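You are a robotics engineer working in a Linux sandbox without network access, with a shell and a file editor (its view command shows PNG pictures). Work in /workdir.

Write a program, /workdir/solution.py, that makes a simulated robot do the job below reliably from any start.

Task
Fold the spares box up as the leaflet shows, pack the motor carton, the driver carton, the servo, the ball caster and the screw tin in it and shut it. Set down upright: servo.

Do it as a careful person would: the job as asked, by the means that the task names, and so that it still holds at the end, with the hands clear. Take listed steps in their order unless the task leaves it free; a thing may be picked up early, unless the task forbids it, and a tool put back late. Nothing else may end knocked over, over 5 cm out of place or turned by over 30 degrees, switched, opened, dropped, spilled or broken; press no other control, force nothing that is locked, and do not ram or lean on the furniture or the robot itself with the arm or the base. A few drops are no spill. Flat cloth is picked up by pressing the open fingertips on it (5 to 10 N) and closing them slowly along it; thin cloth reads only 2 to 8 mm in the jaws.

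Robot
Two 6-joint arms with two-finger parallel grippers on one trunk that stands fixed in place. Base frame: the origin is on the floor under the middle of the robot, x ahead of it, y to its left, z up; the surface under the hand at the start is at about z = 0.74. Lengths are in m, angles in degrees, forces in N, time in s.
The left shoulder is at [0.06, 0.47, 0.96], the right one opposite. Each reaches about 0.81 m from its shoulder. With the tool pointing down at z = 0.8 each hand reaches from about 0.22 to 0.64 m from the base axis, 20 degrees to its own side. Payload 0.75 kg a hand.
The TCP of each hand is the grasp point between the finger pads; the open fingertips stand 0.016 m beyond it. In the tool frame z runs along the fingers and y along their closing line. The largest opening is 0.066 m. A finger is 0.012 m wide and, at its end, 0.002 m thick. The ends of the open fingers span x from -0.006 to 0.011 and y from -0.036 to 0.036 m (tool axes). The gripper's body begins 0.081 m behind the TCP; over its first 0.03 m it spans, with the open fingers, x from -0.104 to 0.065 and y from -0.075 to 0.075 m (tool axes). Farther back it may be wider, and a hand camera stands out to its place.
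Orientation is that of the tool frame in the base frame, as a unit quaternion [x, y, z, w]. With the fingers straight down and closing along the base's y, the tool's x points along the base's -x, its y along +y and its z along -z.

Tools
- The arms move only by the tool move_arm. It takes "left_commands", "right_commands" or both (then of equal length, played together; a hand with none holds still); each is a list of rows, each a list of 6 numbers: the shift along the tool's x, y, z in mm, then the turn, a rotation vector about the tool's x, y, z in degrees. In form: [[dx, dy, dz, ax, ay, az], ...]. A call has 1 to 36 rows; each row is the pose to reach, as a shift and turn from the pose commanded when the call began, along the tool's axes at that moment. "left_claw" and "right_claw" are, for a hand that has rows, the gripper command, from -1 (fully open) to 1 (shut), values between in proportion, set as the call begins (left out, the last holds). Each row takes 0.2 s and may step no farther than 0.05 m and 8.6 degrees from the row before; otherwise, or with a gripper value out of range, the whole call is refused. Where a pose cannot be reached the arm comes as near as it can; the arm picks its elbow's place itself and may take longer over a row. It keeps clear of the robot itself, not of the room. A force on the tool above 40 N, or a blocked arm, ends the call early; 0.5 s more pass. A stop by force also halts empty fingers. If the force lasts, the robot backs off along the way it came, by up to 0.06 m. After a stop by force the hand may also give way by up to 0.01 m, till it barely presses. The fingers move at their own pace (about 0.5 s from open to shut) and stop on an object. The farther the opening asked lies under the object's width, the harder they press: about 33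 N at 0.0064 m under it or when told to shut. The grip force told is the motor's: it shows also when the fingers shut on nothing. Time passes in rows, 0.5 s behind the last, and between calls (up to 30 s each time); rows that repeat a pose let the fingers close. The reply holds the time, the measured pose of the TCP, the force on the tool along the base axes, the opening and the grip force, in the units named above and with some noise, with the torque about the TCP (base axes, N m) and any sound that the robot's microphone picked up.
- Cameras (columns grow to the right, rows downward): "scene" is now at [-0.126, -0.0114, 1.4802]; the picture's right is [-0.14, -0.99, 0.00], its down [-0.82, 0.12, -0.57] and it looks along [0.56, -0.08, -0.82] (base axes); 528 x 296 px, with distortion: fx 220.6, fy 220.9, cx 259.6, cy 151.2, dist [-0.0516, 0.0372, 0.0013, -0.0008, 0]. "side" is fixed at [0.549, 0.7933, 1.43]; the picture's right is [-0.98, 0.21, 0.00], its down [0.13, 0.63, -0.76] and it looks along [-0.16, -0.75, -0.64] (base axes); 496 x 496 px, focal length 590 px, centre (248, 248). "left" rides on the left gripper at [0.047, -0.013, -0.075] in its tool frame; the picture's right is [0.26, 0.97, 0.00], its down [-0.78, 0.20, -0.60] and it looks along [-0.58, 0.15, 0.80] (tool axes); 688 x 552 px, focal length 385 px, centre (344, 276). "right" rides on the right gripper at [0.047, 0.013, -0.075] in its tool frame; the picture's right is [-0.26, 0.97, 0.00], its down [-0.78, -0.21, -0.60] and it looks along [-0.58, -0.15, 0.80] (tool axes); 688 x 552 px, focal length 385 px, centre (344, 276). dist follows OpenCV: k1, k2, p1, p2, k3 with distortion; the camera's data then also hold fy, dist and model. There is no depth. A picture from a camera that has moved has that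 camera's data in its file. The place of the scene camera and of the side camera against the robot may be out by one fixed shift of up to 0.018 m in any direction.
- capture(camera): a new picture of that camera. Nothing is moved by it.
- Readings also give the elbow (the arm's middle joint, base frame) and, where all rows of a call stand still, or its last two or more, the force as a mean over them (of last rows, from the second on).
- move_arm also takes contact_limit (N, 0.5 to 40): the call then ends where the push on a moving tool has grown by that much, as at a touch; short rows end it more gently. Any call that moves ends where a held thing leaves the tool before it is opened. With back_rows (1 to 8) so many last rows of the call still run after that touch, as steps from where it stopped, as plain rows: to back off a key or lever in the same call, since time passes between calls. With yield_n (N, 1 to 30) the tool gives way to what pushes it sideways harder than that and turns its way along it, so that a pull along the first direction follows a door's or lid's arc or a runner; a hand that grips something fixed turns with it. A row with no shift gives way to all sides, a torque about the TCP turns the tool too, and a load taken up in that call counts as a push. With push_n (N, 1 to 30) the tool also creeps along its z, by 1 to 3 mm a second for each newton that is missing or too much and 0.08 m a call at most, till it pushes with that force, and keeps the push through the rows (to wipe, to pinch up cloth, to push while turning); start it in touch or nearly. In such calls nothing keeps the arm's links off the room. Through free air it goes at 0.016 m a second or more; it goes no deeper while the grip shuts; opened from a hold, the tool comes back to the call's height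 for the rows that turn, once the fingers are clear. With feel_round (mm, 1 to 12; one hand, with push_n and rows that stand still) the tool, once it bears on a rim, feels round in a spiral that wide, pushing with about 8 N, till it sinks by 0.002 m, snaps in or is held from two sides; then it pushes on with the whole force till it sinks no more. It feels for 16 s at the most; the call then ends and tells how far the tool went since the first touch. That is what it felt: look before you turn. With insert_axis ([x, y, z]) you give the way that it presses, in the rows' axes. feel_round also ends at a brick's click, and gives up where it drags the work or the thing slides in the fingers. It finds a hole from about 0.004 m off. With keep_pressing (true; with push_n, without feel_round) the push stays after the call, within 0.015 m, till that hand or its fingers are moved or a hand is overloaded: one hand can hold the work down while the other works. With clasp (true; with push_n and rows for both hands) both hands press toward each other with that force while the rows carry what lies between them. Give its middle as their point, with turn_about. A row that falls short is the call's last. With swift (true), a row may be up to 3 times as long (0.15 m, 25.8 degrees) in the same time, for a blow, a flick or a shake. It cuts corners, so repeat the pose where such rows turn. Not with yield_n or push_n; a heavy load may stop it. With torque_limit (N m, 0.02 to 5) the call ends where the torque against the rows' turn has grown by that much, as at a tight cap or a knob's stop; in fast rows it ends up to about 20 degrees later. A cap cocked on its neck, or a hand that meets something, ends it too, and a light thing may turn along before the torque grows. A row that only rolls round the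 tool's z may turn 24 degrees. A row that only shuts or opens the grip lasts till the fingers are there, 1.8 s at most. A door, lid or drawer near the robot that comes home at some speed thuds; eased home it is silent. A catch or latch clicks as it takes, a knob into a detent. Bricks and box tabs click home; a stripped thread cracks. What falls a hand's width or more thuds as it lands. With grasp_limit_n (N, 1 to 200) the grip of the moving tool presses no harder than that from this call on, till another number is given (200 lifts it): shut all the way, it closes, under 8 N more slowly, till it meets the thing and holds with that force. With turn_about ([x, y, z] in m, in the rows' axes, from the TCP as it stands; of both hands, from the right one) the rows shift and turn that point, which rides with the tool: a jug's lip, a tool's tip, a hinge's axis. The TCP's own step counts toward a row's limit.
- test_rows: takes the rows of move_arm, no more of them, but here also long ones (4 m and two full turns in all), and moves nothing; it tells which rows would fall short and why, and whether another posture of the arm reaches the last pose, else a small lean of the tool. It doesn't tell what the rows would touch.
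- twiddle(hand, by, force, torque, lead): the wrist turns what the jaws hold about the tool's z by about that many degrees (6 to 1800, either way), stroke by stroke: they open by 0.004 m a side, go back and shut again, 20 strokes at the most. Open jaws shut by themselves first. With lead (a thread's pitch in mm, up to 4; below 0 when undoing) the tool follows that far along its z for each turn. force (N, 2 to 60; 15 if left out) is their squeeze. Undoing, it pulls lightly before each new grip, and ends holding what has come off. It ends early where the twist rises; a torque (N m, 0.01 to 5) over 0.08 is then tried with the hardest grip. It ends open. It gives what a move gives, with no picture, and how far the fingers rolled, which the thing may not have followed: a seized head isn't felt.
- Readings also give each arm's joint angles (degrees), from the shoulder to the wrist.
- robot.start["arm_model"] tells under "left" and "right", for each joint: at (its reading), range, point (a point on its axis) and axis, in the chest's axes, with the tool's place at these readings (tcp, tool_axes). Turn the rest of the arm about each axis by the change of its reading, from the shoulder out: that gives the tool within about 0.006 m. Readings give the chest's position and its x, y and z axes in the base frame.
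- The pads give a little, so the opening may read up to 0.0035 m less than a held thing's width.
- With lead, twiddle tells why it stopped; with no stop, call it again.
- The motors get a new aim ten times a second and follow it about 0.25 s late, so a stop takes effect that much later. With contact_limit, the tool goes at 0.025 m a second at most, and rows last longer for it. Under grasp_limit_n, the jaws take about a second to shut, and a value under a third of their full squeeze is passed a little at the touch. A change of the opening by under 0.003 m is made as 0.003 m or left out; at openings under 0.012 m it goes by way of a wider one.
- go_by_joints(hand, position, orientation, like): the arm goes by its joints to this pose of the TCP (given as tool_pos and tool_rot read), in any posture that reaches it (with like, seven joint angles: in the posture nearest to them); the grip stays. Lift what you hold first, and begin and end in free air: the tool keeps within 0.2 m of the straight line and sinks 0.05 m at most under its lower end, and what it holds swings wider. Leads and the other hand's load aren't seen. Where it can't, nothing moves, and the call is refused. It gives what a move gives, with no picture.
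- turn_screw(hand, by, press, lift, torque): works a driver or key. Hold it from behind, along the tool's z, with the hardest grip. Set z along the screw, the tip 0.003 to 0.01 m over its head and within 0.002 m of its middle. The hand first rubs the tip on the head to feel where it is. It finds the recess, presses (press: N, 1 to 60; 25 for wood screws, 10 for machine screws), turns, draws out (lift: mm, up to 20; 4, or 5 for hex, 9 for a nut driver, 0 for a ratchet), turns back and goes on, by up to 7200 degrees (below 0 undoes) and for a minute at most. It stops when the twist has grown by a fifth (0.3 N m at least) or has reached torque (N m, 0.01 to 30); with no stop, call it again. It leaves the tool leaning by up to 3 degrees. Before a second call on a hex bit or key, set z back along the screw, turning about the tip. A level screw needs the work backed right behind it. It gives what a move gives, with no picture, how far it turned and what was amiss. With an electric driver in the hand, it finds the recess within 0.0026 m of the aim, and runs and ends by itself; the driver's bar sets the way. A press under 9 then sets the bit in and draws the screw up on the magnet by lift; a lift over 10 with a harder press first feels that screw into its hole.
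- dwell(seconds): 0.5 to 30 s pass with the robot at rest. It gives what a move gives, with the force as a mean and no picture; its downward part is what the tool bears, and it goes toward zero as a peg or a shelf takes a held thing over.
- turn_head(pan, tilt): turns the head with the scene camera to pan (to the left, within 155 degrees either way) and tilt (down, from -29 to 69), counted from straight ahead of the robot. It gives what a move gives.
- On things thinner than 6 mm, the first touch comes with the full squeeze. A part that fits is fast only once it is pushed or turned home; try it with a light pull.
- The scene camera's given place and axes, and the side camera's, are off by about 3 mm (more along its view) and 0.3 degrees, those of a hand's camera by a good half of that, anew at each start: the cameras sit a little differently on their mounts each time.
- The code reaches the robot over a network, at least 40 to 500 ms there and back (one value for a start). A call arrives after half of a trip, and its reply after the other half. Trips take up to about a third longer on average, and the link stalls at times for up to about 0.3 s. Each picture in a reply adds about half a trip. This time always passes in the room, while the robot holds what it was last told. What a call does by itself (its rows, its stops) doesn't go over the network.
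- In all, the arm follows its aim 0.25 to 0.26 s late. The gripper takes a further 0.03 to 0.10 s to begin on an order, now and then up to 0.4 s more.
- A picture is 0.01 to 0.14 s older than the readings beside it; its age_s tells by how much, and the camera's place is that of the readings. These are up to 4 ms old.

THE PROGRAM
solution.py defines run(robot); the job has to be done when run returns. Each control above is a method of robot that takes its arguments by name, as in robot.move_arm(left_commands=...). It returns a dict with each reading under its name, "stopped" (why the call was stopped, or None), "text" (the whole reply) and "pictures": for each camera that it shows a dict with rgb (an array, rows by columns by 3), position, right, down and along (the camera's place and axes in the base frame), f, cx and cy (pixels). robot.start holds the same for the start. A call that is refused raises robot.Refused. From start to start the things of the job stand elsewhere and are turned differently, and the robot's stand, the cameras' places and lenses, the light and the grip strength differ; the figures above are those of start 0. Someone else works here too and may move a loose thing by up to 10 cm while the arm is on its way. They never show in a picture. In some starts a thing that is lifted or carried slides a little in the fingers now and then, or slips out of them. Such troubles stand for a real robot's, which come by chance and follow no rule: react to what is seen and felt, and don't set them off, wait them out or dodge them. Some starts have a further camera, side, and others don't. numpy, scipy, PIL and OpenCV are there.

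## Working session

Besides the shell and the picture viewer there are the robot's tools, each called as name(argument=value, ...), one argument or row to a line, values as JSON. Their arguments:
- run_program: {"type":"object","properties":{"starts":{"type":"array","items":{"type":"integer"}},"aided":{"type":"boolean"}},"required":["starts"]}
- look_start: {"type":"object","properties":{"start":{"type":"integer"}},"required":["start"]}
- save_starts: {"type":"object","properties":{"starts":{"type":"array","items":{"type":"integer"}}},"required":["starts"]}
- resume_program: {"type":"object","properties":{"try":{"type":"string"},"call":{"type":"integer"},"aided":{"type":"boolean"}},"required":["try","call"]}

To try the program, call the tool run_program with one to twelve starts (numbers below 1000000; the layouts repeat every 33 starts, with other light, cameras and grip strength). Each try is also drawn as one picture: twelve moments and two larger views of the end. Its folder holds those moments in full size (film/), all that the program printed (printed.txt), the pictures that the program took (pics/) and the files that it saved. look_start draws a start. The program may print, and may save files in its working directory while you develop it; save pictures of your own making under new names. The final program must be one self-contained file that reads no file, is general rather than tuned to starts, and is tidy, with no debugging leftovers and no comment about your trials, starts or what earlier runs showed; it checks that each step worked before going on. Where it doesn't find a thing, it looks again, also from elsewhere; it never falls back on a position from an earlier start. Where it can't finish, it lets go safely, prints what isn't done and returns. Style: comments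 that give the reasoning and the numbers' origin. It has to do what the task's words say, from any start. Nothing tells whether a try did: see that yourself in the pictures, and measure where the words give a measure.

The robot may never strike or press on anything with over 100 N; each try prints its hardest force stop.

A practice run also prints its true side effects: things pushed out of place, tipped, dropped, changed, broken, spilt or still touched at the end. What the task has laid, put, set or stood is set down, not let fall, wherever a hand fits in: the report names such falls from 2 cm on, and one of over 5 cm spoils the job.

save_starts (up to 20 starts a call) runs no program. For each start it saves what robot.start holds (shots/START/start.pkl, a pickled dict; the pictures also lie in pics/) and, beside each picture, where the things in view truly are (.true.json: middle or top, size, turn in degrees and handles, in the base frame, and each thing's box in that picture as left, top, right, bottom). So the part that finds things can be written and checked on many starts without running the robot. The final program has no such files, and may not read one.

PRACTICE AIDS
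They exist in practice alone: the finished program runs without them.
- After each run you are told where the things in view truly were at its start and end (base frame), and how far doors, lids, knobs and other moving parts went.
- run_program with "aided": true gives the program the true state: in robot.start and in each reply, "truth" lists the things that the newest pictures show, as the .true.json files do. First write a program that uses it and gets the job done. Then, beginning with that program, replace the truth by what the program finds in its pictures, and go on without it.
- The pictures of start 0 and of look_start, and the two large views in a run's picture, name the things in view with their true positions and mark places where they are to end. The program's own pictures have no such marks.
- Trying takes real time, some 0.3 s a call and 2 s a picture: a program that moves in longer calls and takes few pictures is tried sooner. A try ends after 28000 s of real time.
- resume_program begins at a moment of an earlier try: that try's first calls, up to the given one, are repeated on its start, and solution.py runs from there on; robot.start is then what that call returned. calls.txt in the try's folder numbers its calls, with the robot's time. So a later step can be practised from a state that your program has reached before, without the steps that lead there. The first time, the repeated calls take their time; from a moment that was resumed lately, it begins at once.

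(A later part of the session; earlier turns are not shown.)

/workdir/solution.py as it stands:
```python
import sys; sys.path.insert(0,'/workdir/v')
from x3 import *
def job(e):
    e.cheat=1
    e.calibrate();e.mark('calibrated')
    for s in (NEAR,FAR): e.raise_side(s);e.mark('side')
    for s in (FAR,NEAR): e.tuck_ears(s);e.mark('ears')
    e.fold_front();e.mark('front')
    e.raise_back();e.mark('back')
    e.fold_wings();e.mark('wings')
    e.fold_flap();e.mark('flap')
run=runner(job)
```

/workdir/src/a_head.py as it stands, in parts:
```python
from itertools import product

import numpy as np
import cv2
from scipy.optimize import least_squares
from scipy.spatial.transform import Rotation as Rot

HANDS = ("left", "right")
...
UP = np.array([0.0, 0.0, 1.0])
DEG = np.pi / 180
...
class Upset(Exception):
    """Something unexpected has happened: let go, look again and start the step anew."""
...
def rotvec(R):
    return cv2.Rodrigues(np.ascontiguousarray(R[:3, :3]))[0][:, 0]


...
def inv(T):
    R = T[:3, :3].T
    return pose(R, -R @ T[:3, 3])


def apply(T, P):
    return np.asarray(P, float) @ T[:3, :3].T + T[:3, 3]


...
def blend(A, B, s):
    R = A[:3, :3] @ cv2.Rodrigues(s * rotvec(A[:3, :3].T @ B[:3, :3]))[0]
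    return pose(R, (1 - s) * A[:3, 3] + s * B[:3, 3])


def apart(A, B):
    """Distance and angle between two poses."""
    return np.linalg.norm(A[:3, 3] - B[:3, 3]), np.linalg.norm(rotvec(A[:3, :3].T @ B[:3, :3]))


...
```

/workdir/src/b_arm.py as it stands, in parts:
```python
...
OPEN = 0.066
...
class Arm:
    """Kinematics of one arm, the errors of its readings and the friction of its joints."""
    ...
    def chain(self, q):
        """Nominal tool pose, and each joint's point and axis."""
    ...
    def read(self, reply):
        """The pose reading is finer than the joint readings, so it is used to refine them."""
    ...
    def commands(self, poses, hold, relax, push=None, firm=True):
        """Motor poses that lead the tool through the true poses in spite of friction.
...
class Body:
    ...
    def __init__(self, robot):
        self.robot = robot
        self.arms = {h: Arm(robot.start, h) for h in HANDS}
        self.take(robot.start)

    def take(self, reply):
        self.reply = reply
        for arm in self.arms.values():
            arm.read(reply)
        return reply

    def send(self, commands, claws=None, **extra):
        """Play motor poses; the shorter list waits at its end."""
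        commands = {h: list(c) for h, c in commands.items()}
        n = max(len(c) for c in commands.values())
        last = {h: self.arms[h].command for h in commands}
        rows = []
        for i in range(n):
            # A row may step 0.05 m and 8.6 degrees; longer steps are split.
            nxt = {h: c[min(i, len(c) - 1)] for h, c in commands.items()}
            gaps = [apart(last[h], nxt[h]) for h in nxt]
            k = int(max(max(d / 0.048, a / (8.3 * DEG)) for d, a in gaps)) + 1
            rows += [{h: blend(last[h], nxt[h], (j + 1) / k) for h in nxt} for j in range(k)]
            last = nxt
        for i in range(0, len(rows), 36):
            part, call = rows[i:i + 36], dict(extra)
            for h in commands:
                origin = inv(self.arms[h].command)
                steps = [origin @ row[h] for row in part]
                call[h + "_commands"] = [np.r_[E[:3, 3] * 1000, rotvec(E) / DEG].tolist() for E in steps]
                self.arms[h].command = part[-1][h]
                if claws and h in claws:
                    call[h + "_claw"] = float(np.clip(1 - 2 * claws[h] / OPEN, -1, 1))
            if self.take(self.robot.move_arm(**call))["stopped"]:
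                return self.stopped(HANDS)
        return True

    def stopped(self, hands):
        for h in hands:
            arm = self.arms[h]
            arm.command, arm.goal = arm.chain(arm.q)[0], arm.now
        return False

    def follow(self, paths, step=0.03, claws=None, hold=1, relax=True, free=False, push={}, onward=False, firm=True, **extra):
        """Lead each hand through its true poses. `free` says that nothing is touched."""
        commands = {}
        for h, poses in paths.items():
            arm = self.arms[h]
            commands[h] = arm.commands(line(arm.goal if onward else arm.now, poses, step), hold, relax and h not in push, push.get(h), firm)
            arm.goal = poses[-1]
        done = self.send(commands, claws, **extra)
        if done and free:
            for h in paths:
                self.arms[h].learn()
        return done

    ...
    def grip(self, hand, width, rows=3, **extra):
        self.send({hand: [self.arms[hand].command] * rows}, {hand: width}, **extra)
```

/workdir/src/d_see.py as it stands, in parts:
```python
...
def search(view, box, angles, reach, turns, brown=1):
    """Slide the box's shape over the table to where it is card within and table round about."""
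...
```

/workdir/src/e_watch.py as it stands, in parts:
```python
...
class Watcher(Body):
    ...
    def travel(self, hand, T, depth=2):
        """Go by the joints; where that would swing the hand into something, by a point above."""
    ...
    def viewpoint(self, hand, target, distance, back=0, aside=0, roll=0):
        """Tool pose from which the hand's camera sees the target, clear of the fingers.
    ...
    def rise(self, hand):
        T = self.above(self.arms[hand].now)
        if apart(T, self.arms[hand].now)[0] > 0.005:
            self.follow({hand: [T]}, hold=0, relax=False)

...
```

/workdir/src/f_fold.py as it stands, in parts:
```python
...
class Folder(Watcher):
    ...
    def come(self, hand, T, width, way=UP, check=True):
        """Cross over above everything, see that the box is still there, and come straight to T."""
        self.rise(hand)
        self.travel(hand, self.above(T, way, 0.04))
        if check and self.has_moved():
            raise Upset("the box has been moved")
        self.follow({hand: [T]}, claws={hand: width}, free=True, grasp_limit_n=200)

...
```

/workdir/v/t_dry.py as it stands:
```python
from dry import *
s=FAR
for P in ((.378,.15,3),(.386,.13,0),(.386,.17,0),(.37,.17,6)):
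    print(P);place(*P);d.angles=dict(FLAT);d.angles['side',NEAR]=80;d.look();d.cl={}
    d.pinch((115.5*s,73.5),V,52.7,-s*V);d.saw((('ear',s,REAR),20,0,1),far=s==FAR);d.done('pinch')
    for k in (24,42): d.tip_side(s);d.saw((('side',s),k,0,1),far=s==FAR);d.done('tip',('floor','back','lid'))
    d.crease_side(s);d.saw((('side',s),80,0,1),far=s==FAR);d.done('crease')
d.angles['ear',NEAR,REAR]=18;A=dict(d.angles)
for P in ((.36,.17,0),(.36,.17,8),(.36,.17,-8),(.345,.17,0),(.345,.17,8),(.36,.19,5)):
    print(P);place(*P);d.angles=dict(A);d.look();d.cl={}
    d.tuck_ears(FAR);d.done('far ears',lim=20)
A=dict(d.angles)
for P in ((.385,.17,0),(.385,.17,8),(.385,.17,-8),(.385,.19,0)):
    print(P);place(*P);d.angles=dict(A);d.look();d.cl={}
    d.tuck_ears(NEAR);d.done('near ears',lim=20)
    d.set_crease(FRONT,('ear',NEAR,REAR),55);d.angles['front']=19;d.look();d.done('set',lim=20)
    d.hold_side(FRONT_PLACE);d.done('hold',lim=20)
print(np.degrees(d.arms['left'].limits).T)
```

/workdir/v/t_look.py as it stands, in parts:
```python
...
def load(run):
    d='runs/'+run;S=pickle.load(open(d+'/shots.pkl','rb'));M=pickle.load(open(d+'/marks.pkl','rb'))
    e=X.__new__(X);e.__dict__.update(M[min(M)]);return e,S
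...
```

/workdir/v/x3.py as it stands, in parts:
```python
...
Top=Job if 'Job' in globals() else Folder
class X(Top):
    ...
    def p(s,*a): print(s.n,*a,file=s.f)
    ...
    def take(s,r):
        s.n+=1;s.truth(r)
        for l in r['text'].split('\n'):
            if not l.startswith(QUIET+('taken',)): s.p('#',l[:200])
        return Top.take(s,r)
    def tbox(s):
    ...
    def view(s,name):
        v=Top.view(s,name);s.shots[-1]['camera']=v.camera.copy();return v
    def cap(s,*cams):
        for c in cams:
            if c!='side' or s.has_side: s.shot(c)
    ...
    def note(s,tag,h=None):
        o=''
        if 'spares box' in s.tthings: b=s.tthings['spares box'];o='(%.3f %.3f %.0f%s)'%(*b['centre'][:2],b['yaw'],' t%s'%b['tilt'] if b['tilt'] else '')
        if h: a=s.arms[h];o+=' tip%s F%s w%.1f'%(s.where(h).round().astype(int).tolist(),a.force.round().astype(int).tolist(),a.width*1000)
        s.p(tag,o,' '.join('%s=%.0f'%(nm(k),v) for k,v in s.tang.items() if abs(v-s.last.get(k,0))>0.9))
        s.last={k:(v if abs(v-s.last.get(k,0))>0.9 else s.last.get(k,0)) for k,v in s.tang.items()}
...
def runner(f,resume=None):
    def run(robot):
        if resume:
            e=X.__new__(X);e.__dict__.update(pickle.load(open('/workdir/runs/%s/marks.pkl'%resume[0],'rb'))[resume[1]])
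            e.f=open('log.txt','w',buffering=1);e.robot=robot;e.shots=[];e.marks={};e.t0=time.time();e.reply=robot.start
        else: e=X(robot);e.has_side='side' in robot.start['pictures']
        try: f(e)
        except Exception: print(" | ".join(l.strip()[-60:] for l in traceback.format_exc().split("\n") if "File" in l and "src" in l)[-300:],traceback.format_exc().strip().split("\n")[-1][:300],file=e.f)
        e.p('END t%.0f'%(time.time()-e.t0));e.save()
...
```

View /workdir/start0/pics/000_side.png

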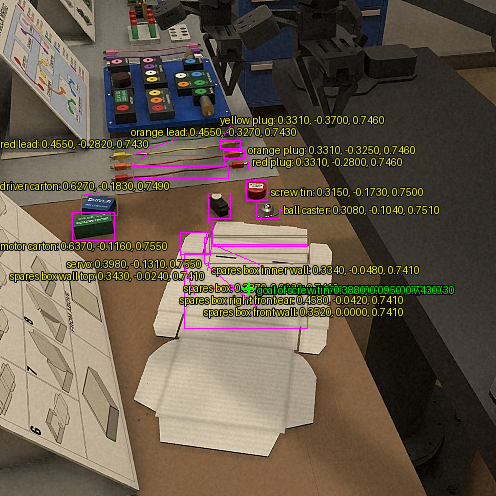

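```bash
cd /workdir && ls runs | tail -30 && cat v/chk.py v/dev.py && head -20 v/x2.py && sed -n '/MARK ears/,$p' runs/051_start30/log.txt | cut -c1-200
```

```text
032_start15
033_start15
034_start15
035_start15
036_start15
037_start15
038_start15
039_start15
040_start15
041_start15
042_start15
043_start15
044_start15
045_start15
046_start15
047_start11
047_start20
047_start29
048_start20
048_start25
048_start30
049_start20
049_start25
049_start30
050_start20
050_start25
050_start30
051_start20
051_start25
051_start30
from dev import *
from scipy.spatial import cKDTree
def _box(x,y,z,d=8):
    g=[np.linspace(a,b,max(2,int((b-a)/d)+1)) for a,b in (x,y,z)]
    P=np.stack(np.meshgrid(*g,indexing='ij'),-1).reshape(-1,3)
    on=np.any([(P[:,i]==g[i][0])|(P[:,i]==g[i][-1]) for i in range(3)],0)
    return P[on]
BODY=np.vstack([_box((-35,35),(-78,78),(-112,-75)),_box((-120,-55),(-22,22),(-150,-95)),_box((-55,-35),(-15,15),(-150,-112)),_box((40,65),(-28,28),(-100,-78)),_box((-30,30),(-30,30),(-200,-112))])
def fingers(w):
    P=[]
    for z in np.arange(16,-76,-4.):
        k=min((16-z)/76,1)
        for x in np.linspace(-6-28*k,11+17*k,4):
            for y in (0,2+26*k):
                P+=[(x,w/2+y,z),(x,-w/2-y,z)]
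    return np.array(P)
def cloud(arm,q,w):
    T=arm.actual(q);_,pts,_=arm.chain(q)
    F=apply(T,fingers(w*1000)/1000);Bd=apply(T,BODY/1000)
    links=np.vstack([np.linspace(pts[4],pts[2],25),np.linspace(pts[2],pts[1],20)])
    return F,Bd,links
def panel_dist(P,name,frames):
    Q=apply(inv(frames[name]),P);poly=np.array(PANELS[name][3],np.float32)
    a=poly;b=np.roll(poly,-1,0);d=b-a
    t=np.clip(((Q[:,None,:2]-a)*d).sum(2)/(d*d).sum(1),0,1);e=np.linalg.norm(Q[:,None,:2]-a-t[...,None]*d,axis=2).min(1)
    x,y=Q[:,0:1],Q[:,1:2];ins=(((a[:,1]>y)!=(b[:,1]>y))&(x<d[:,0]*(y-a[:,1])/np.where(d[:,1]==0,1e-9,d[:,1])+a[:,0])).sum(1)%2==1
    return np.hypot(np.where(ins,0,e),np.maximum(abs(Q[:,2]-1.5)-1.5,0))
def nm(n): return n if isinstance(n,str) else {-1:'n',1:'f'}[n[1]]+({'side':'S','wing':'W'}.get(n[0]) or {-1:'FE',1:'BE'}[n[2]])
def clearances(arms,qs,ws,B,angles,hands=HANDS,leaf=0.545):
    out={};C={h:cloud(arms[h],qs[h],ws[h]) for h in qs};fr=fold(angles)
    for h in hands:
        F,Bd,L=C[h];A=np.vstack([F,Bd]);k=h[0]+':';q=qs[h];a=arms[h]
        out[k+'table']=min(Bd[:,2].min(),L[:,2].min()-0.035)*1000-740
        m=(A[:,1]>-0.15)&(A[:,1]<0.45)&(A[:,2]<1.02)
        if m.any(): out[k+'leaf']=((leaf+(A[m,2]-.74)*.555-A[m,0])*0.875).min()*1000
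        out[k+'plat']=np.hypot(np.maximum(A[:,0]-.175,0),np.maximum(A[:,2]-.833,0)).min()*1000
        out[k+'wristdeg']=abs(q[4])/DEG; out[k+'limdeg']=np.minimum(q-a.limits[:,0],a.limits[:,1]-q).min()/DEG
        out[k+'elbowdeg']=(q[2]-a.limits[2,0])/DEG
        Pb=apply(inv(B),Bd)*1000;Pf=apply(inv(B),F)*1000
        for n in PANELS:
            out[k+'body-'+nm(n)]=panel_dist(Pb,n,fr).min(); out[k+'fing-'+nm(n)]=panel_dist(Pf,n,fr).min()
    if len(C)==2:
        l,r=C['left'],C['right'];tl,tr=cKDTree(np.vstack(l[:2])),cKDTree(np.vstack(r[:2]))
        out['hands']=1000*min(tl.query(np.vstack(r[:2]))[0].min(),tl.query(r[2])[0].min()-.035,tr.query(l[2])[0].min()-.035,cKDTree(l[2]).query(r[2])[0].min()-.07)
    return out
def brief(out,lim=15):
    return ' '.join('%s=%.0f'%(k,v) for k,v in out.items() if v<(6 if 'fing-' in k else 10 if 'elbow' in k else lim))
def merge(a,b):
    for k,v in b.items(): a[k]=min(a.get(k,1e9),v)
    return a
import sys,pickle,glob
sys.path.insert(0,'/workdir/v')
for f in sorted(glob.glob('/workdir/src/[a-z]_*.py')): exec(compile(open(f).read(),f,'exec'))
np.set_printoptions(suppress=True,linewidth=200,precision=3)
from chk import *
from flat import true_box
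import traceback
NAMES={'front wall':'front','wall top':'rim','inner wall':'inner','left side':('side',-1),'right side':('side',1),'left front ear':('ear',-1,-1),'right front ear':('ear',1,-1),'left back ear':('ear',-1,1),'right back ear':('ear',1,1),'back wall':'back','lid':'lid','lid flap':'flap','left lid wing':('wing',-1),'right lid wing':('wing',1)}
QUIET=('clock','left_','right_','chest','head pan','left joints allow','right joints allow','stops so far')
class X(Folder):
    def __init__(s,robot,check=True):
        s.f=open('log.txt','w',buffering=1);s.n=-1;s.shots=[];s.angles={};s.tang={};s.things={};s.cl={};s.check=check;s.box=None
        st=pickle.load(open('/workdir/shots/15/start.pkl','rb'))
        s.robot=robot;s.arms={h:Arm(st,h) for h in HANDS}
        E=pickle.load(open('/workdir/v/err15.pkl','rb'))
        for h in HANDS: s.arms[h].errors=E[h]
        r=robot.start
        if 'left_tool_pos' not in r: r=robot.dwell(seconds=0.5)
        s.take(r)
        for a in s.arms.values():
            if r['clock']>0: a.command=a.chain(a.q)[0]
            a.goal=a.now
        s.look()
    def truth(s,r):
282 MARK ears t431
296 look err(0.8 -0.7 0.8) fS=83/78 (0.387 0.171 -5)
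303 ear clamp (0.385 0.173 -6) tip[-91, 111, 30] F[-2, 2, 2] w2.0 inner=0 nS=75 fS=78 front=0 fFE=79
305 ear over (0.385 0.173 -5) tip[-69, 47, 29] F[-2, 5, 3] w2.0 nBE=141 nS=89
312 ear clamp (0.385 0.173 -5) tip[-99, -110, 26] F[-1, 1, 0] w2.0 nBE=80 nFE=2 nS=76
314 ear over (0.383 0.172 -4) tip[-70, -43, 29] F[-1, 1, -1] w1.8 nFE=141 nS=87
323 look err(-0.4 -1.1 0.8) nS=77/75 nFE=80/80 nBE=80/80 fS=81/78 (0.385 0.169 -4)
323 MARK ears t516
330 tipped (0.381 0.133 -3 t50) tip[-54, -14, 140] F[1, -2, 1] w2.5 nBE=92 nFE=82 back=-1 nS=86 front=42
337 look err(-1.1 -0.4 0.7) front=21/22 rim=5/-0 nFE=80/83 nBE=80/84 fS=81/78 (0.386 0.169 -4)
348 third (0.389 0.082 0) tip[-17, -124, 68] F[5, 2, -2] w0.0 nBE=84 inner=6 nFE=86 back=0 nS=88 front=52 rim=7
350 half (0.389 0.082 0) tip[-18, -111, 69] F[-4, -4, -1] w43.7 nFE=88 front=75 fFE=85
351   press [-1.  1. -0.] [ 0.  1. -1.] (0.389 0.082 0) tip[-20, -94, 69] F[-7, -10, 5] w44.0 nFE=89 fS=76 front=86 rim=6 fFE=88
352   press [-1. -0.  0.] [0. 1. 0.] (0.389 0.082 0) tip[-20, -80, 66] F[-6, -10, 7] w43.7 inner=10 nFE=90 front=91 rim=13 fFE=92
353   press [-1.  1. -1.] [ 1. -1.  1.] (0.389 0.083 0) tip[-19, -71, 61] F[-8, -13, 8] w43.7 inner=13 nFE=97 rim=24 fFE=95
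354   press [-1.  1. -0.] [0. 0. 0.] (0.389 0.083 0) tip[-20, -63, 55] F[-8, -13, 7] w43.7 nFE=104 fS=78 rim=38 fFE=99
355   press [-1.  1. -1.] [ 1. -0.  1.] (0.389 0.083 0) tip[-19, -61, 51] F[-9, -12, 8] w43.7 fS=80 rim=51 fFE=102
356   press [-1.  2. -2.] [1. 0. 1.] (0.389 0.083 0) tip[-19, -59, 47] F[-9, -15, 6] w43.7 fS=83 rim=64 fFE=104
357   press [-0.  3. -3.] [1. 0. 2.] (0.389 0.083 0) tip[-19, -58, 43] F[-9, -16, 8] w43.7 fS=85 rim=71
358   press [-0.  3. -4.] [1. 1. 2.] (0.389 0.083 0) tip[-19, -58, 38] F[-8, -15, 8] w44.0 inner=15 nFE=103 fS=88 rim=79
359   press [-1.  1. -3.] [1. 3. 2.] (0.389 0.083 0) tip[-19, -59, 38] F[-7, -12, 6] w36.2 inner=19 nFE=102 rim=80 fFE=101
360   press [-0.  2. -6.] [1. 4. 8.] (0.389 0.083 0) tip[-19, -59, 38] F[2, 2, 16] w36.0 nS=89 fS=89
361   press [  0.   3. -10.] [ 1.  5. 10.] (0.389 0.083 0) tip[-19, -59, 32] F[3, 2, 17] w35.0 inner=40 nFE=100 rim=74 fFE=100
362   press [-0.  0. -5.] [ -4.  -1. -11.] (0.389 0.083 0) tip[-24, -66, 14] F[-10, -13, 6] w34.8 inner=53 nFE=90 front=88 rim=96 fFE=90
363   press [-0. -1. -2.] [-5.  0. -8.] (0.389 0.083 0) tip[-25, -65, 19] F[-12, -16, 5] w35.0 inner=49
364 narrow (0.389 0.083 0 t1) tip[-25, -64, 20] F[-13, -15, 0] w27.0 inner=53
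365   press [ 0. -0. -3.] [-2.  2.  2.] (0.389 0.084 0) tip[-22, -64, 16] F[0, 5, 8] w26.2 inner=56
366 # stopped in row 1 (right hand): the held thing left the tool; the commanded pose is now the measured one
367 squeezed (0.391 0.083 1 t2) tip[-20, -72, 16] F[-10, -14, -5] w8.3 inner=109 back=2 fS=88 front=90 rim=71
368 squeezed (0.391 0.084 1 t2) tip[-19, -72, 16] F[-5, -7, -5] w8.3 
377 look err(-1.2 -0.4 0.7) front=86/90 rim=80/70 inner=100/108 nFE=80/90 nBE=79/84 fFE=81/90 (0.392 0.081 0)
377 MARK front t591
387 tipped (0.378 0.143 0 t86) tip[1, 92, 153] F[-2, 1, 1] w8.3 inner=107 back=84 fBE=89 rim=73
394 look err(-13.4 -39.5 2.7) front=86/78 rim=80/50 inner=100/59 back=17/84 lid=-7/-0 nS=87/82 nBE=79/84 fFE=81/88 fBE=81/84 (0.391 0.074 -2)
394 MARK back t629
405 # stopped in row 9 (left hand): the force on the tool passed its limit at 40 N (the readings are from after the stop); the commanded pose is now the measured one
406 wing clamp (0.403 0.121 -4) tip[-115, 232, 49] F[1, -2, 0] w0.0 inner=59 nFE=82 fBE=84 nS=82 fS=82 front=54 rim=50 fFE=82
407 wing over (0.438 0.075 -28) tip[-63, 228, 65] F[-2, 7, 3] w0.0 inner=51 nFE=87 lid=-8 nW=24 nS=78 front=59 rim=52 fFE=86
415 look err(11.9 -26.4 5.7) front=88/54 inner=59/52 back=15/84 nS=87/78 nFE=80/84 nBE=79/84 nW=64/12 fS=88/78 fFE=80/84 fBE=81/84 (0.442 0.049 -20)
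422 wing clamp (0.440 0.081 -26) tip[114, 223, 45] F[9, 0, -4] w0.0 nFE=84 lid=-0 nW=12 flap=-1 fS=78 front=52 fFE=84
423 wing over (0.439 0.080 -25) tip[65, 222, 54] F[2, 0, -1] w0.0 
431 look err(10.4 -2.7 0.7) back=15/84 nFE=80/84 nBE=79/84 fFE=80/84 fBE=80/84 fW=88/0 (0.450 0.071 -25)
439 look err(12.5 -2.4 -0.3) back=17/84 nFE=80/84 nBE=79/84 fFE=80/84 fBE=80/84 fW=87/0 (0.452 0.071 -26)
439 MARK wings t717
File "/workdir/src/h_job.py", line 108, in fold_flap | File "/workdir/src/f_fold.py", line 294, in crease_flap | File "/workdir/src/f_fold.py", line 47, in come | File "/workdir/src/b_arm.py", line 24
441 END t720
```

```bash
cd /workdir && for r in 037 038 039; do echo == $r; cat runs/${r}_start15/log.txt | cut -c1-170 | tail -32; done; grep -il click runs/*/log.txt; sed -n '/MARK ears/,$p' runs/051_start20/log.txt | cut -c1-200 | tail -38
```

```text
== 037
   # taken
   # left hand out of reach, approached as far as the arm can: row 4 (row 4: the arm would meet the robot's body; short by 0.018 m and 1.0 degrees)
10 held (0.392 0.080 1) nBE=85 nS=89 fBE=80 nFE=82 fS=82 front=18 rim=1 fFE=79
      near: l:plat=0 l:wristdeg=13 l:limdeg=15 l:fing-nS=0
13 third (0.393 0.081 1 t1) tip[-18, -125, 66] F[-1, -4, -2] w0 nFE=86 front=51 rim=8 fFE=80 inner=7
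15 half (0.393 0.081 1) tip[-19, -112, 68] F[-3, -6, -2] w44 nFE=88 front=74 rim=7 fFE=86
16   press [-1.  1.  0.] [ 0.  1. -1.] (0.393 0.081 1) tip[-20, -94, 69] F[-8, -12, 5] w44 nFE=89 fS=79 front=87 fFE=89
17   press [-1.  1. -0.] [ 1. -0.  0.] (0.393 0.081 1) tip[-19, -81, 66] F[-8, -14, 7] w44 nFE=90 front=91 rim=13 fFE=92 inner=10
18   press [-1.  1. -0.] [ 0. -0.  0.] (0.393 0.081 1) tip[-20, -71, 60] F[-9, -15, 9] w44 nFE=98 rim=27 fFE=94 inner=13
19   press [-1.  1.  0.] [ 0. -0. -1.] (0.393 0.081 1) tip[-20, -64, 54] F[-11, -16, 7] w44 nFE=103 rim=40 fFE=97
20   press [-1.  1. -0.] [ 0. -0.  1.] (0.393 0.081 1) tip[-20, -61, 51] F[-11, -16, 7] w44 nFE=109 fS=81 rim=52 fFE=99
21   press [-0.  2. -2.] [1. 1. 4.] (0.393 0.081 1) tip[-19, -58, 49] F[-11, -19, 7] w44 fS=83 rim=59 inner=16
22   press [-0.  2. -3.] [1. 1. 3.] (0.393 0.081 1) tip[-19, -57, 44] F[-10, -17, 8] w44 nFE=106 rim=60 inner=27
23   press [-0.  3. -5.] [1. 2. 4.] (0.393 0.081 1) tip[-19, -57, 41] F[-9, -18, 9] w44 nFE=103 fS=85 rim=64 inner=30
24   press [-1.  1. -4.] [1. 2. 2.] (0.393 0.081 1) tip[-19, -60, 38] F[-8, -14, 8] w36 nFE=90 fS=87 rim=68 fFE=98 inner=37
25   press [-1.  0. -2.] [-3.  1. -4.] (0.393 0.081 1) tip[-23, -62, 25] F[-6, -9, 7] w34 fS=89 rim=91 fFE=93
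26   press [-1. -1. -2.] [-2.  2. -0.] (0.393 0.081 1) tip[-22, -62, 22] F[4, 6, 8] w34 rim=94 inner=39
27   press [-1. -1. -1.] [-3.  2. -0.] (0.393 0.081 1) tip[-23, -63, 24] F[-11, -14, 6] w34 front=90 rim=95 inner=38
28   press [-1. -2. -1.] [-2.  2. -0.] (0.393 0.081 1) tip[-22, -63, 26] F[-12, -18, 4] w34 nS=90 fFE=91
29 squeezed (0.394 0.082 2) tip[-21, -69, 27] F[-4, -3, 0] w16 front=89 fFE=90 inner=63
32 roll (0.394 0.081 1) nS=89 nFE=86 fS=82 front=52 rim=54 fFE=84 inner=32
      near: r:limdeg=9 r:fing-nFE=4
36 free (0.394 0.081 1) nS=82 nFE=84
== 038
   # taken
8 haul (0.389 0.170 0) nBE=85 nS=82 fBE=80 nFE=82 fS=82 front=18 fFE=79 rim=1 inner=1
17 held (0.392 0.080 0) nS=88
20 third (0.392 0.082 1) tip[-18, -126, 67] F[0, -4, -2] w0 nFE=85 front=50 rim=8 inner=6
22 half (0.392 0.082 1) tip[-19, -111, 69] F[1, -1, -1] w44 nFE=88 front=74 fFE=86
23   press [-0.  2. -1.] [-0.  0. -0.] (0.392 0.082 1) tip[-20, -94, 69] F[-9, -11, 5] w44 nFE=89 fS=79 front=86 fFE=88
24   press [-0.  1. -0.] [-0.  1. -0.] (0.392 0.082 1) tip[-20, -80, 66] F[-8, -11, 7] w44 nFE=90 front=91 fFE=92 rim=13 inner=10
25   press [-0.  1. -0.] [-0. -0.  0.] (0.392 0.082 1) tip[-20, -70, 60] F[-8, -14, 8] w44 nFE=98 fFE=94 rim=26 inner=13
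26   press [ 0.  2. -1.] [-0. -1. -0.] (0.392 0.082 1) tip[-20, -64, 55] F[-10, -14, 8] w44 nFE=102 fFE=97 rim=38
27   press [-0.  1. -1.] [0. 1. 0.] (0.392 0.082 1) tip[-20, -59, 51] F[-11, -17, 6] w44 nFE=108 fS=81 fFE=100 rim=52
28   press [ 0.  2. -2.] [1. 1. 3.] (0.392 0.082 1) tip[-19, -58, 49] F[-11, -18, 7] w44 fS=83 rim=60 inner=16
29   press [ 0.  2. -3.] [1. 1. 3.] (0.392 0.082 1) tip[-19, -57, 44] F[-11, -17, 8] w44 nFE=106 rim=61 inner=26
30   press [ 0.  2. -5.] [1. 2. 4.] (0.392 0.082 1) tip[-19, -57, 41] F[-11, -18, 10] w44 nFE=103 fS=85 rim=65 inner=29
31   press [-0.  1. -4.] [1. 3. 1.] (0.392 0.082 1) tip[-19, -59, 38] F[-8, -14, 7] w35 nFE=92 fS=87 front=90 fFE=94 rim=76 inner=30
32   press [-1.  0. -4.] [0. 1. 1.] (0.392 0.082 1) tip[-20, -61, 30] F[4, 7, 9] w35 nS=89 fS=89 fFE=92 rim=89 inner=31
33   press [-1.  0. -4.] [-1.  2.  1.] (0.392 0.082 1) tip[-21, -63, 23] F[4, 7, 9] w35 nFE=90 front=88 fFE=90 rim=94 inner=40
34   press [-1. -0. -3.] [-1.  0. -2.] (0.392 0.082 1) tip[-21, -65, 23] F[-9, -15, 5] w35 rim=96 inner=43
35   press [-0. -1. -2.] [-4.  1. -3.] (0.392 0.082 1) tip[-24, -64, 24] F[-12, -16, 5] w35 
36 narrow (0.392 0.083 1 t1) tip[-23, -63, 25] F[-16, -22, 2] w27 nS=90 fS=90 inner=47
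37   press [-0. -1. -2.] [-1.  3.  2.] (0.392 0.083 1) tip[-21, -63, 16] F[3, 9, 9] w26 rim=97 inner=56
   # stopped in row 1 (right hand): the held thing left the tool; the commanded pose is now the measured one
39 squeezed (0.393 0.083 1) tip[-20, -70, 13] F[-10, -16, -4] w8 nS=88 fS=88 front=90 rim=71 inner=109
40 squeezed (0.393 0.083 1) tip[-20, -71, 13] F[-6, -9, -4] w8 
43 roll (0.393 0.083 1) rim=75 inner=104
      near: r:limdeg=8 r:fing-nFE=0
47 free (0.393 0.082 1) 
== 039
   # taken
1 start (0.393 0.082 1) rim=76 nS=88 inner=103 front=90 nBE=85 nFE=90 fFE=90 fS=88 fBE=80
   # heard: click, click
10 tipped (0.379 0.140 0 t83) tip[2, 91, 154] F[-1, 1, 2] w9 rim=79 inner=102 front=90 nBE=89 back=82 fBE=89
14 back (0.377 0.060 0) front=90 nBE=84 back=37 fBE=84
      near: l:limdeg=10 l:body-lid=0 l:fing-lid=0 l:body-flap=0 l:fing-flap=0 l:body-fW=2
24 carried (0.381 0.061 -20) 
      near: r:limdeg=14 r:fing-nFE=0
28 wing clamp (0.381 0.061 -20) tip[-114, 201, 94] F[-4, -1, 0] w2 
29 wing over (0.382 0.060 -20) tip[-63, 194, 103] F[1, 1, -1] w2 flap=-16 lid=-2 nW=146
34 nW (0.382 0.060 -20) flap=-5 lid=-1 nW=88
      near: l:fing-lid=0 l:body-flap=0 l:fing-flap=0 l:fing-nW=0
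41 carried (0.379 0.061 6) back=36
      near: r:limdeg=13 r:fing-fFE=0
45 wing clamp (0.379 0.061 6) tip[113, 199, 94] F[-2, 0, 0] w2 fW=14
46 wing over (0.378 0.061 6 t1) tip[66, 198, 100] F[-1, 3, -3] w3 flap=-14 lid=-7 fW=142
51 fW (0.379 0.060 6 t1) flap=-5 lid=-2 fW=86
      near: l:fing-lid=0 l:body-flap=1 l:fing-flap=0 l:fing-fW=0
56 free (0.379 0.060 6) inner=100 back=37
runs/039_start15/log.txt
356   press [-1.  1. -0.] [-0.  1. -1.] (0.392 0.081 1) tip[-20, -93, 69] F[-8, -11, 6] w44.2 fS=76 nFE=89 front=86 fFE=88
357   press [-1. -0.  0.] [-0.  1.  0.] (0.392 0.081 1) tip[-20, -80, 66] F[-7, -12, 7] w44.2 nFE=90 front=91 rim=12 inner=10 fFE=92
358   press [-1. -0.  0.] [-0.  0.  1.] (0.392 0.081 1) tip[-20, -70, 61] F[-10, -13, 7] w44.2 nFE=94 rim=24 inner=13 fFE=95
359   press [-1. -0.  0.] [-0.  0. -0.] (0.392 0.081 1) tip[-20, -63, 55] F[-8, -12, 8] w44.2 fS=78 nFE=97 rim=37 fFE=98
360   press [-1.  0. -0.] [-0.  0.  1.] (0.392 0.082 1) tip[-20, -60, 52] F[-11, -14, 6] w44.2 fS=79 nFE=98 rim=50 fFE=101
361   press [-0.  1. -2.] [-0.  0.  2.] (0.392 0.082 1) tip[-20, -59, 48] F[-10, -15, 6] w44.2 fS=82 rim=62 fFE=104
362   press [ 0.  1. -3.] [0. 1. 2.] (0.392 0.082 1) tip[-20, -58, 43] F[-11, -15, 7] w44.2 fS=85 rim=72
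363   press [ 0.  1. -3.] [0. 1. 2.] (0.392 0.082 1) tip[-20, -57, 38] F[-10, -15, 6] w44.3 fS=88 rim=80 fFE=103
364   press [-1. -0. -3.] [0. 3. 1.] (0.392 0.082 1) tip[-20, -59, 38] F[-9, -12, 6] w36.2 fS=89 nFE=97 rim=82 inner=17 fFE=100
365   press [ 0.  0. -5.] [0. 3. 7.] (0.392 0.082 1) tip[-20, -59, 36] F[3, 6, 14] w35.8 inner=19
366   press [ 0.  1. -5.] [-0. -0. -0.] (0.392 0.082 1) tip[-20, -65, 22] F[3, 6, 9] w34.9 nS=90 nFE=91 front=89 rim=94 inner=40 fFE=91
367   press [-0. -0. -4.] [-0. -0. -3.] (0.392 0.082 1) tip[-20, -65, 22] F[-8, -12, 5] w34.7 fS=90 nFE=90 rim=96 inner=41 fFE=90
368   press [-1. -1. -2.] [-1.  1. -3.] (0.392 0.082 1) tip[-21, -64, 24] F[-10, -16, 5] w34.7 inner=39
369 # stopped in row 3 (right hand): the held thing left the tool; the commanded pose is now the measured one
369 narrow (0.392 0.081 1) tip[-21, -65, 19] F[2, 2, 1] w26.2 inner=51
370   press [ 0.  0. -4.] [-1.  2.  5.] (0.392 0.082 1) tip[-21, -64, 19] F[-10, -14, 2] w26.9 
371   press [ 1.  1. -8.] [ 2.  4. 10.] (0.394 0.083 1) tip[-18, -62, 19] F[-14, -19, 7] w27.0 inner=50
372   press [  0.   0. -10.] [4. 4. 6.] (0.394 0.083 1) tip[-16, -62, 13] F[-11, -14, 8] w26.4 inner=56
373 squeezed (0.394 0.082 1) tip[-16, -71, 13] F[-1, -5, -4] w8.3 nS=88 fS=88 front=90 rim=72 inner=108
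374 squeezed (0.394 0.083 1) tip[-16, -71, 13] F[-1, -4, -3] w8.3 
383 look err(-1.0 0.3 -0.6) front=86/90 rim=80/70 inner=100/108 nFE=80/90 nBE=78/84 fFE=80/90 (0.393 0.082 1)
383 MARK front t597
393 tipped (0.381 0.149 0 t82) tip[0, 92, 153] F[1, 1, 0] w9.0 back=81 fBE=89 rim=75 inner=105
400 look err(-0.4 -0.2 -0.6) front=86/90 rim=79/70 inner=99/108 back=36/35 lid=2/2 nFE=80/90 fFE=81/90 fBE=79/84 (0.380 0.061 -1)
400 MARK back t633
411 wing clamp (0.382 0.059 -20) tip[-115, 199, 93] F[-3, -1, 0] w1.9 back=35 lid=2 nW=-0 fBE=84 rim=70 inner=110
412 wing over (0.381 0.060 -19) tip[-64, 193, 103] F[-1, 1, -1] w2.1 flap=-14 nW=145
420 look err(-0.8 1.9 -1.0) front=85/90 rim=79/70 inner=99/110 nS=86/88 nFE=81/90 nW=92/87 fFE=80/90 fBE=79/84 (0.382 0.061 -20)
428 wing clamp (0.381 0.059 6) tip[113, 200, 93] F[-8, 0, 0] w1.9 flap=-1 nW=87 fW=14
429 wing over (0.382 0.060 6 t2) tip[66, 199, 99] F[-2, 3, -1] w2.6 flap=-13 lid=0 fW=143
437 look err(1.9 1.0 0.7) front=86/90 nW=92/87 fBE=79/84 fW=90/85 (0.384 0.060 7)
445 look err(-0.6 -1.0 -0.6) front=87/90 inner=113/108 nW=92/87 fBE=79/84 fW=89/85 (0.374 0.058 -7)
445 MARK wings t738
450 flap clamp (0.374 0.059 -6) tip[-1, 248, 121] F[-6, -1, 0] w1.9 flap=8 back=33 lid=3 fW=85 inner=108
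451 flap over (0.374 0.057 -6 t2) tip[-1, 217, 119] F[-8, 10, 1] w1.9 flap=104
459 look err(-0.3 3.6 -0.6) front=86/90 inner=112/108 back=34/33 flap=80/61 nW=91/87 fBE=79/84 fW=89/85 (0.375 0.060 -7)
459 MARK flap t771
459 END t771
```

```bash
cd /workdir && python3 -c "
import json
d=json.load(open('shots/0/pics/000_side.true.json')) if __import__('os').path.exists('shots/0/pics/000_side.true.json') else None
import glob
print(glob.glob('shots/0/*')+glob.glob('shots/0/pics/*'))
d=json.load(open(glob.glob('shots/0/pics/*side*true.json')[0]))
for t in (d if isinstance(d,list) else d.get('things',d)): 
    if 'spares' in t['name'] or 'goal' in t['name']: print(t)
" | cut -c1-420
```

```text
['shots/0/start.pkl', 'shots/0/pics', 'shots/0/pics/000_scene.png', 'shots/0/pics/000_left.json', 'shots/0/pics/000_left.png', 'shots/0/pics/000_side.true.json', 'shots/0/pics/000_scene.json', 'shots/0/pics/000_scene.true.json', 'shots/0/pics/000_right.true.json', 'shots/0/pics/000_right.png', 'shots/0/pics/000_left.true.json', 'shots/0/pics/000_side.json', 'shots/0/pics/000_right.json', 'shots/0/pics/000_side.png']
{'name': 'spares box', 'centre': [0.387, 0.093, 0.741], 'size': [0.183, 0.153, 0.003], 'yaw': -21.0, 'tilt': 0, 'foot_top_z': [0.74, 0.743], 'box': [184, 253, 307, 328]}
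{'name': 'spares box inside', 'top': [0.388, 0.095, 0.743], 'size': [0.156, 0.116], 'yaw': -21.0}
{'name': 'spares box inner wall', 'centre': [0.334, -0.048, 0.741], 'handles': [[0.329, -0.061, 0.741]], 'moves': 'turns', 'axis': [-0.94, 0.35, 0.0], 'pivot': [0.342, -0.027, 0.741], 'now': 0.0, 'shut_open': [90.0, 0.0], 'box': [212, 221, 307, 244]}
{'name': 'spares box wall top', 'centre': [0.343, -0.024, 0.741], 'moves': 'turns', 'axis': [-0.94, 0.35, 0.0], 'pivot': [0.344, -0.021, 0.741], 'now': -0.0, 'shut_open': [90.0, 0.0], 'box': [211, 235, 307, 246]}
{'name': 'spares box right front ear', 'centre': [0.458, -0.042, 0.741], 'handles': [[0.446, -0.062, 0.741]], 'moves': 'turns', 'axis': [-0.94, 0.35, 0.0], 'pivot': [0.469, -0.016, 0.741], 'now': -0.0, 'shut_open': [90.0, 0.0], 'box': [180, 232, 209, 254]}
{'name': 'spares box front wall', 'centre': [0.352, 0.0, 0.741], 'moves': 'turns', 'axis': [-0.94, 0.35, 0.0], 'pivot': [0.36, 0.021, 0.741], 'now': -0.0, 'shut_open': [90.0, 0.0], 'box': [204, 237, 309, 263]}
```

```bash
cd /workdir && head -16 runs/039_start15/calls.txt | cut -c1-220; grep -n -i click runs/0*/calls.txt runs/0*/printed.txt | cut -c1-200 | head; ls runs/051_start20 runs/051_start20/film; cat v/m.py; sed -n 1,200p runs/038_start15/solution.py | head -40
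```

```text
1 2.6 s go_by_joints
2 4.1 s go_by_joints
3 5.8 s turn_head
4 6.1 s capture
5 8.6 s go_by_joints
6 10.6 s move_arm
7 11.9 s move_arm
8 15.6 s move_arm
9 17.4 s move_arm
10 17.6 s capture
11 18.8 s go_by_joints
12 20.8 s move_arm
13 22.4 s move_arm
14 23.9 s move_arm
15 25.7 s move_arm
16 26.0 s capture
runs/051_start20:
calls.txt
film
film.png
log.txt
marks.pkl
pics
printed.txt
shots.pkl
solution.py

runs/051_start20/film:
00_0s.png
01_69s.png
02_168s.png
03_279s.png
04_448s.png
05_534s.png
06_689s.png
07_795s.png
08_906s.png
09_964s.png
10_1035s.png
11_1080s.png
import sys, cv2, numpy as np
def montage(files, cols, scale=1.0, labels=None):
    ims=[cv2.imread(f) if isinstance(f,str) else f for f in files]
    ims=[cv2.resize(i,None,fx=scale,fy=scale,interpolation=cv2.INTER_AREA if scale<1 else cv2.INTER_CUBIC) for i in ims]
    h=max(i.shape[0] for i in ims); w=max(i.shape[1] for i in ims)
    rows=(len(ims)+cols-1)//cols
    out=np.zeros((rows*h,cols*w,3),np.uint8)
    for k,i in enumerate(ims):
        r,c=divmod(k,cols); out[r*h:r*h+i.shape[0],c*w:c*w+i.shape[1]]=i
        lab=labels[k] if labels else (files[k].split('/')[-1][:-4] if isinstance(files[k],str) else str(k))
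        cv2.putText(out,str(lab),(c*w+3,r*h+14),cv2.FONT_HERSHEY_SIMPLEX,0.5,(0,255,255),1)
    return out
if __name__=='__main__':
    out,cols,scale=sys.argv[1],int(sys.argv[2]),float(sys.argv[3])
    cv2.imwrite(out,montage(sys.argv[4:],cols,scale))
import sys; sys.path.insert(0,'/workdir/v')
from x2 import *
CH=('front','rim','inner')
def job(e):
    e.cap('scene');e.haul('left',FAR,(0.39,0.17,0),v=20);e.done('haul',('fS',))
    e.hold_side((0.39,0.08,0));e.done('held',('nS',));e.roll_front();e.done('roll',CH);e.cap('side')
    e.grip('left',0.024);e.rise('left');e.done('free');e.cap('side')
run=runner(job)
```

```bash
cd /workdir && python3 - <<'EOF'
import re
s=open('src/b_arm.py').read()
a=s.index('    def send(self');b=s.index('    def follow(self')
s=s[:a]+'''    def send(self, commands, claws=None, **extra):
        """Play motor poses; the shorter list waits at its end. False if a touch ended them."""
        todo = [{h: c[min(i, len(c) - 1)] for h, c in commands.items()}
                for i in range(max(map(len, commands.values())))]
        while todo:
            rows, last = [], {h: self.arms[h].command for h in commands}
            for nxt in todo:
                # A row may step 0.05 m and 8.6 degrees; longer steps are split.
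                gaps = [apart(last[h], nxt[h]) for h in nxt]
                k = int(max(max(d / 0.048, a / (8.3 * DEG)) for d, a in gaps)) + 1
                rows += [{h: blend(last[h], nxt[h], (j + 1) / k) for h in nxt} for j in range(k)]
                last = nxt
            rows, todo, call = rows[:36], rows[36:], dict(extra)
            for h in commands:
                origin = inv(self.arms[h].command)
                steps = [origin @ row[h] for row in rows]
                call[h + "_commands"] = [np.r_[E[:3, 3] * 1000, rotvec(E) / DEG].tolist() for E in steps]
                self.arms[h].command = rows[-1][h]
                if claws and h in claws:
                    call[h + "_claw"] = float(np.clip(1 - 2 * claws[h] / OPEN, -1, 1))
            why = self.take(self.robot.move_arm(**call))["stopped"]
            if why:
                for arm in self.arms.values():
                    arm.command = arm.chain(arm.q)[0]
                row = re.search(r"stopped in row (\\d+)", self.reply["text"])
                # Card that slides between the pads is reported as lost; the move goes on.
                if "held thing" in why and row and not self.load:
                    todo = rows[int(row[1]) - 1:] + todo
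                elif "contact_limit" in extra and "held thing" not in why:
                    return False
                else:
                    raise Upset(why)
        return True

'''+s[b:]
s=s.replace("        self.arms = {h: Arm(robot.start, h) for h in HANDS}\n","        self.arms = {h: Arm(robot.start, h) for h in HANDS}\n        self.load = None        # the loose thing that is being carried\n")
open('src/b_arm.py','w').write(s)
s=open('src/a_head.py').read()
s=s.replace("from itertools import product\n","import re\nfrom itertools import product\n").replace("from scipy.optimize import least_squares\n","")
open('src/a_head.py','w').write(s)
s=open('v/x3.py').read()
s=s.replace("e.reply=robot.start\n","e.reply=robot.start;e.load=getattr(e,'load',None)\n")
s=s.replace("        return Top.take(s,r)","        if r.get('stopped') and getattr(s,'verbose',0): s.p('STOP',repr(r['stopped']),[k for k in r if 'sound' in k or 'heard' in k])\n        return Top.take(s,r)")
open('v/x3.py','w').write(s)
EOF
grep -n least_squares src/*.py v/t_dry.py v/dry.py v/t_look.py
cat > solution.py <<'EOF'
import sys; sys.path.insert(0,'/workdir/v')
from x3 import *
def job(e):
    e.verbose=1
    e.grip('left',OPEN)
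    T=e.viewpoint('left',apply(e.box,[0.02,-0.069,0.005]),0.17,55,-10,0)
    e.travel('left',T);e.view('left');e.note('seen','left')
    e.p([k for k in e.reply])
    for u in (0,):
        T=e.at([u,-71,62],-Z,U)
        e.come('left',T,0,check=False)
        for f in (5,10,15,20,25):
            e.follow({'left':[e.at([u,-71,49],-Z,U)]},push={'left':-UP*f},step=0.004,hold=3)
            e.cap('scene');e.note('press %d'%f,'left')
        e.rise('left');e.cap('scene');e.note('up','left')
    e.grip('left',OPEN)
    T=e.viewpoint('left',apply(e.box,[0.02,-0.069,0.005]),0.17,55,-10,0)
    e.travel('left',T);e.view('left');e.note('seen','left')
run=runner(job,resume=('051_start20',383))
EOF
```

```text
(no output)
```

resume_program(
  try="051_start20",
  call=383,
  aided=true,
)

```text
start 20: the program ran to its end; ended at 858 s after 1 calls; force stops 0; side effects: none; picture: runs/052_start20/film.png
truly, at the start (base frame, m): spares box middle [0.472, 0.04, 0.741], turned -3.0 degrees; motor carton middle [0.562, -0.17, 0.755], turned -73.0 degrees; spares box inside top [0.472, 0.042, 0.743], turned -3.0 degrees; driver carton middle [0.668, -0.192, 0.749], turned 0.0 degrees; servo middle [0.438, -0.186, 0.755], turned -21.0 degrees; ball caster middle [0.37, -0.187, 0.751], turned -179.0 degrees; screw tin middle [0.3, -0.182, 0.75], turned -163.0 degrees; red lead middle [0.455, -0.282, 0.743]; orange lead middle [0.455, -0.327, 0.743]; red plug middle [0.331, -0.28, 0.746], turned -90.0 degrees; orange plug middle [0.331, -0.325, 0.746], turned -90.0 degrees; yellow lead middle [0.455, -0.372, 0.743]; yellow plug middle [0.331, -0.37, 0.746], turned -90.0 degrees; green lead middle [0.455, -0.417, 0.743]; green plug middle [0.331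, -0.415, 0.746], turned -90.0 degrees; red plug middle [0.579, -0.28, 0.746], turned -90.0 degrees
truly, at the end (base frame, m): spares box middle [0.394, 0.082, 0.742], turned 1.0 degrees; motor carton middle [0.562, -0.17, 0.755], turned -73.0 degrees; spares box inside top [0.394, 0.083, 0.743], turned 1.0 degrees; driver carton middle [0.668, -0.192, 0.749], turned 0.0 degrees; servo middle [0.438, -0.186, 0.755], turned -21.0 degrees; ball caster middle [0.37, -0.187, 0.751], turned -179.0 degrees; screw tin middle [0.3, -0.182, 0.75], turned -163.0 degrees; spares box lid middle [0.391, 0.275, 0.742], turned to -0.0 degrees (shut 90.0, open 0.0); spares box lid flap middle [0.39, 0.364, 0.742], turned to 0.2 degrees (shut 90.0, open 0.0); spares box left lid wing middle [0.287, 0.276, 0.742], turned to 0.7 degrees (shut 90.0, open 0.0); green plug middle [0.331, -0.415, 0.746], turned -90.0 degrees; spares box left back ear middle [0.326, 0.156, 0.765], turned to 84.4 degrees (shut 90.0, open 0.0); yellow plug middle [0.331, -0.37, 0.746], turned -90.0 degrees; spares box back wall middle [0.392, 0.181, 0.742], turned to 0.0 degrees (shut 90.0, open 0.0); spares box right lid wing middle [0.495, 0.279, 0.742], turned to 0.2 degrees (shut 90.0, open 0.0); spares box right back ear middle [0.46, 0.16, 0.765], turned to 80.1 degrees (shut 90.0, open 0.0)
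truly, parts that move: spares box lid flap turns from 90 (shut) to 0 (open) degrees: 0 at the start, 0 to 0.3 on the way, 0.2 at the end; spares box back wall turns from 90 (shut) to 0 (open) degrees: -0 at the start, -6.6 to 2.7 on the way, 0 at the end; spares box left back ear turns from 90 (shut) to 0 (open) degrees: 0 at the start, 0 to 142 on the way, 84.4 at the end; spares box lid turns from 90 (shut) to 0 (open) degrees: 0 at the start, -1.8 to 5.2 on the way, -0 at the end; spares box left lid wing turns from 90 (shut) to 0 (open) degrees: 0 at the start, 0 to 1 on the way, 0.7 at the end; spares box left side turns from 90 (shut) to 0 (open) degrees: 0 at the start, -0.1 to 133.4 on the way, 88.3 at the end; spares box right lid wing turns from 90 (shut) to 0 (open) degrees: 0 at the start, 0 to 0.2 on the way, 0.2 at the end; spares box right back ear turns from 90 (shut) to 0 (open) degrees: 0 at the start, 0 to 142.1 on the way, 80.1 at the end
```

```bash
cd /workdir && cat runs/052_start20/log.txt | cut -c1-300; ls runs/052_start20/pics
```

```text
File "/workdir/src/e_watch.py", line 86, in travel | File "/workdir/src/b_arm.py", line 95, in posture TypeError: 'NoneType' object is not subscriptable
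384 END t1
434_scene.json
434_scene.png
```

```bash
cd /workdir && cat > solution.py <<'EOF'
import sys; sys.path.insert(0,'/workdir/v')
from x3 import *
def peek(e):
    e.grip('left',OPEN)
    for d,b,r in product((0.19,0.22,0.26),(30,15,0),(0,90,-90,180)):
        T=e.viewpoint('left',apply(e.box,[0.0,-0.069,0.005]),d,b,0,r)
        if T is not None: break
    e.p(d,b,r);e.travel('left',T);e.view('left');e.note('seen','left')
def job(e):
    e.verbose=1
    peek(e)
    e.p([k for k in e.reply if not k.startswith(('left','right'))])
    for u in (0,):
        T=e.at([u,-71,62],-Z,U)
        e.come('left',T,0,check=False)
        for f in (5,10,15,20,25):
            e.follow({'left':[e.at([u,-71,49],-Z,U)]},push={'left':-UP*f},step=0.004,hold=3)
            e.cap('left');e.note('press %d'%f,'left')
        e.rise('left');e.cap('left');e.note('up','left')
    peek(e)
run=runner(job,resume=('051_start20',383))
EOF
```

```text
(no output)
```

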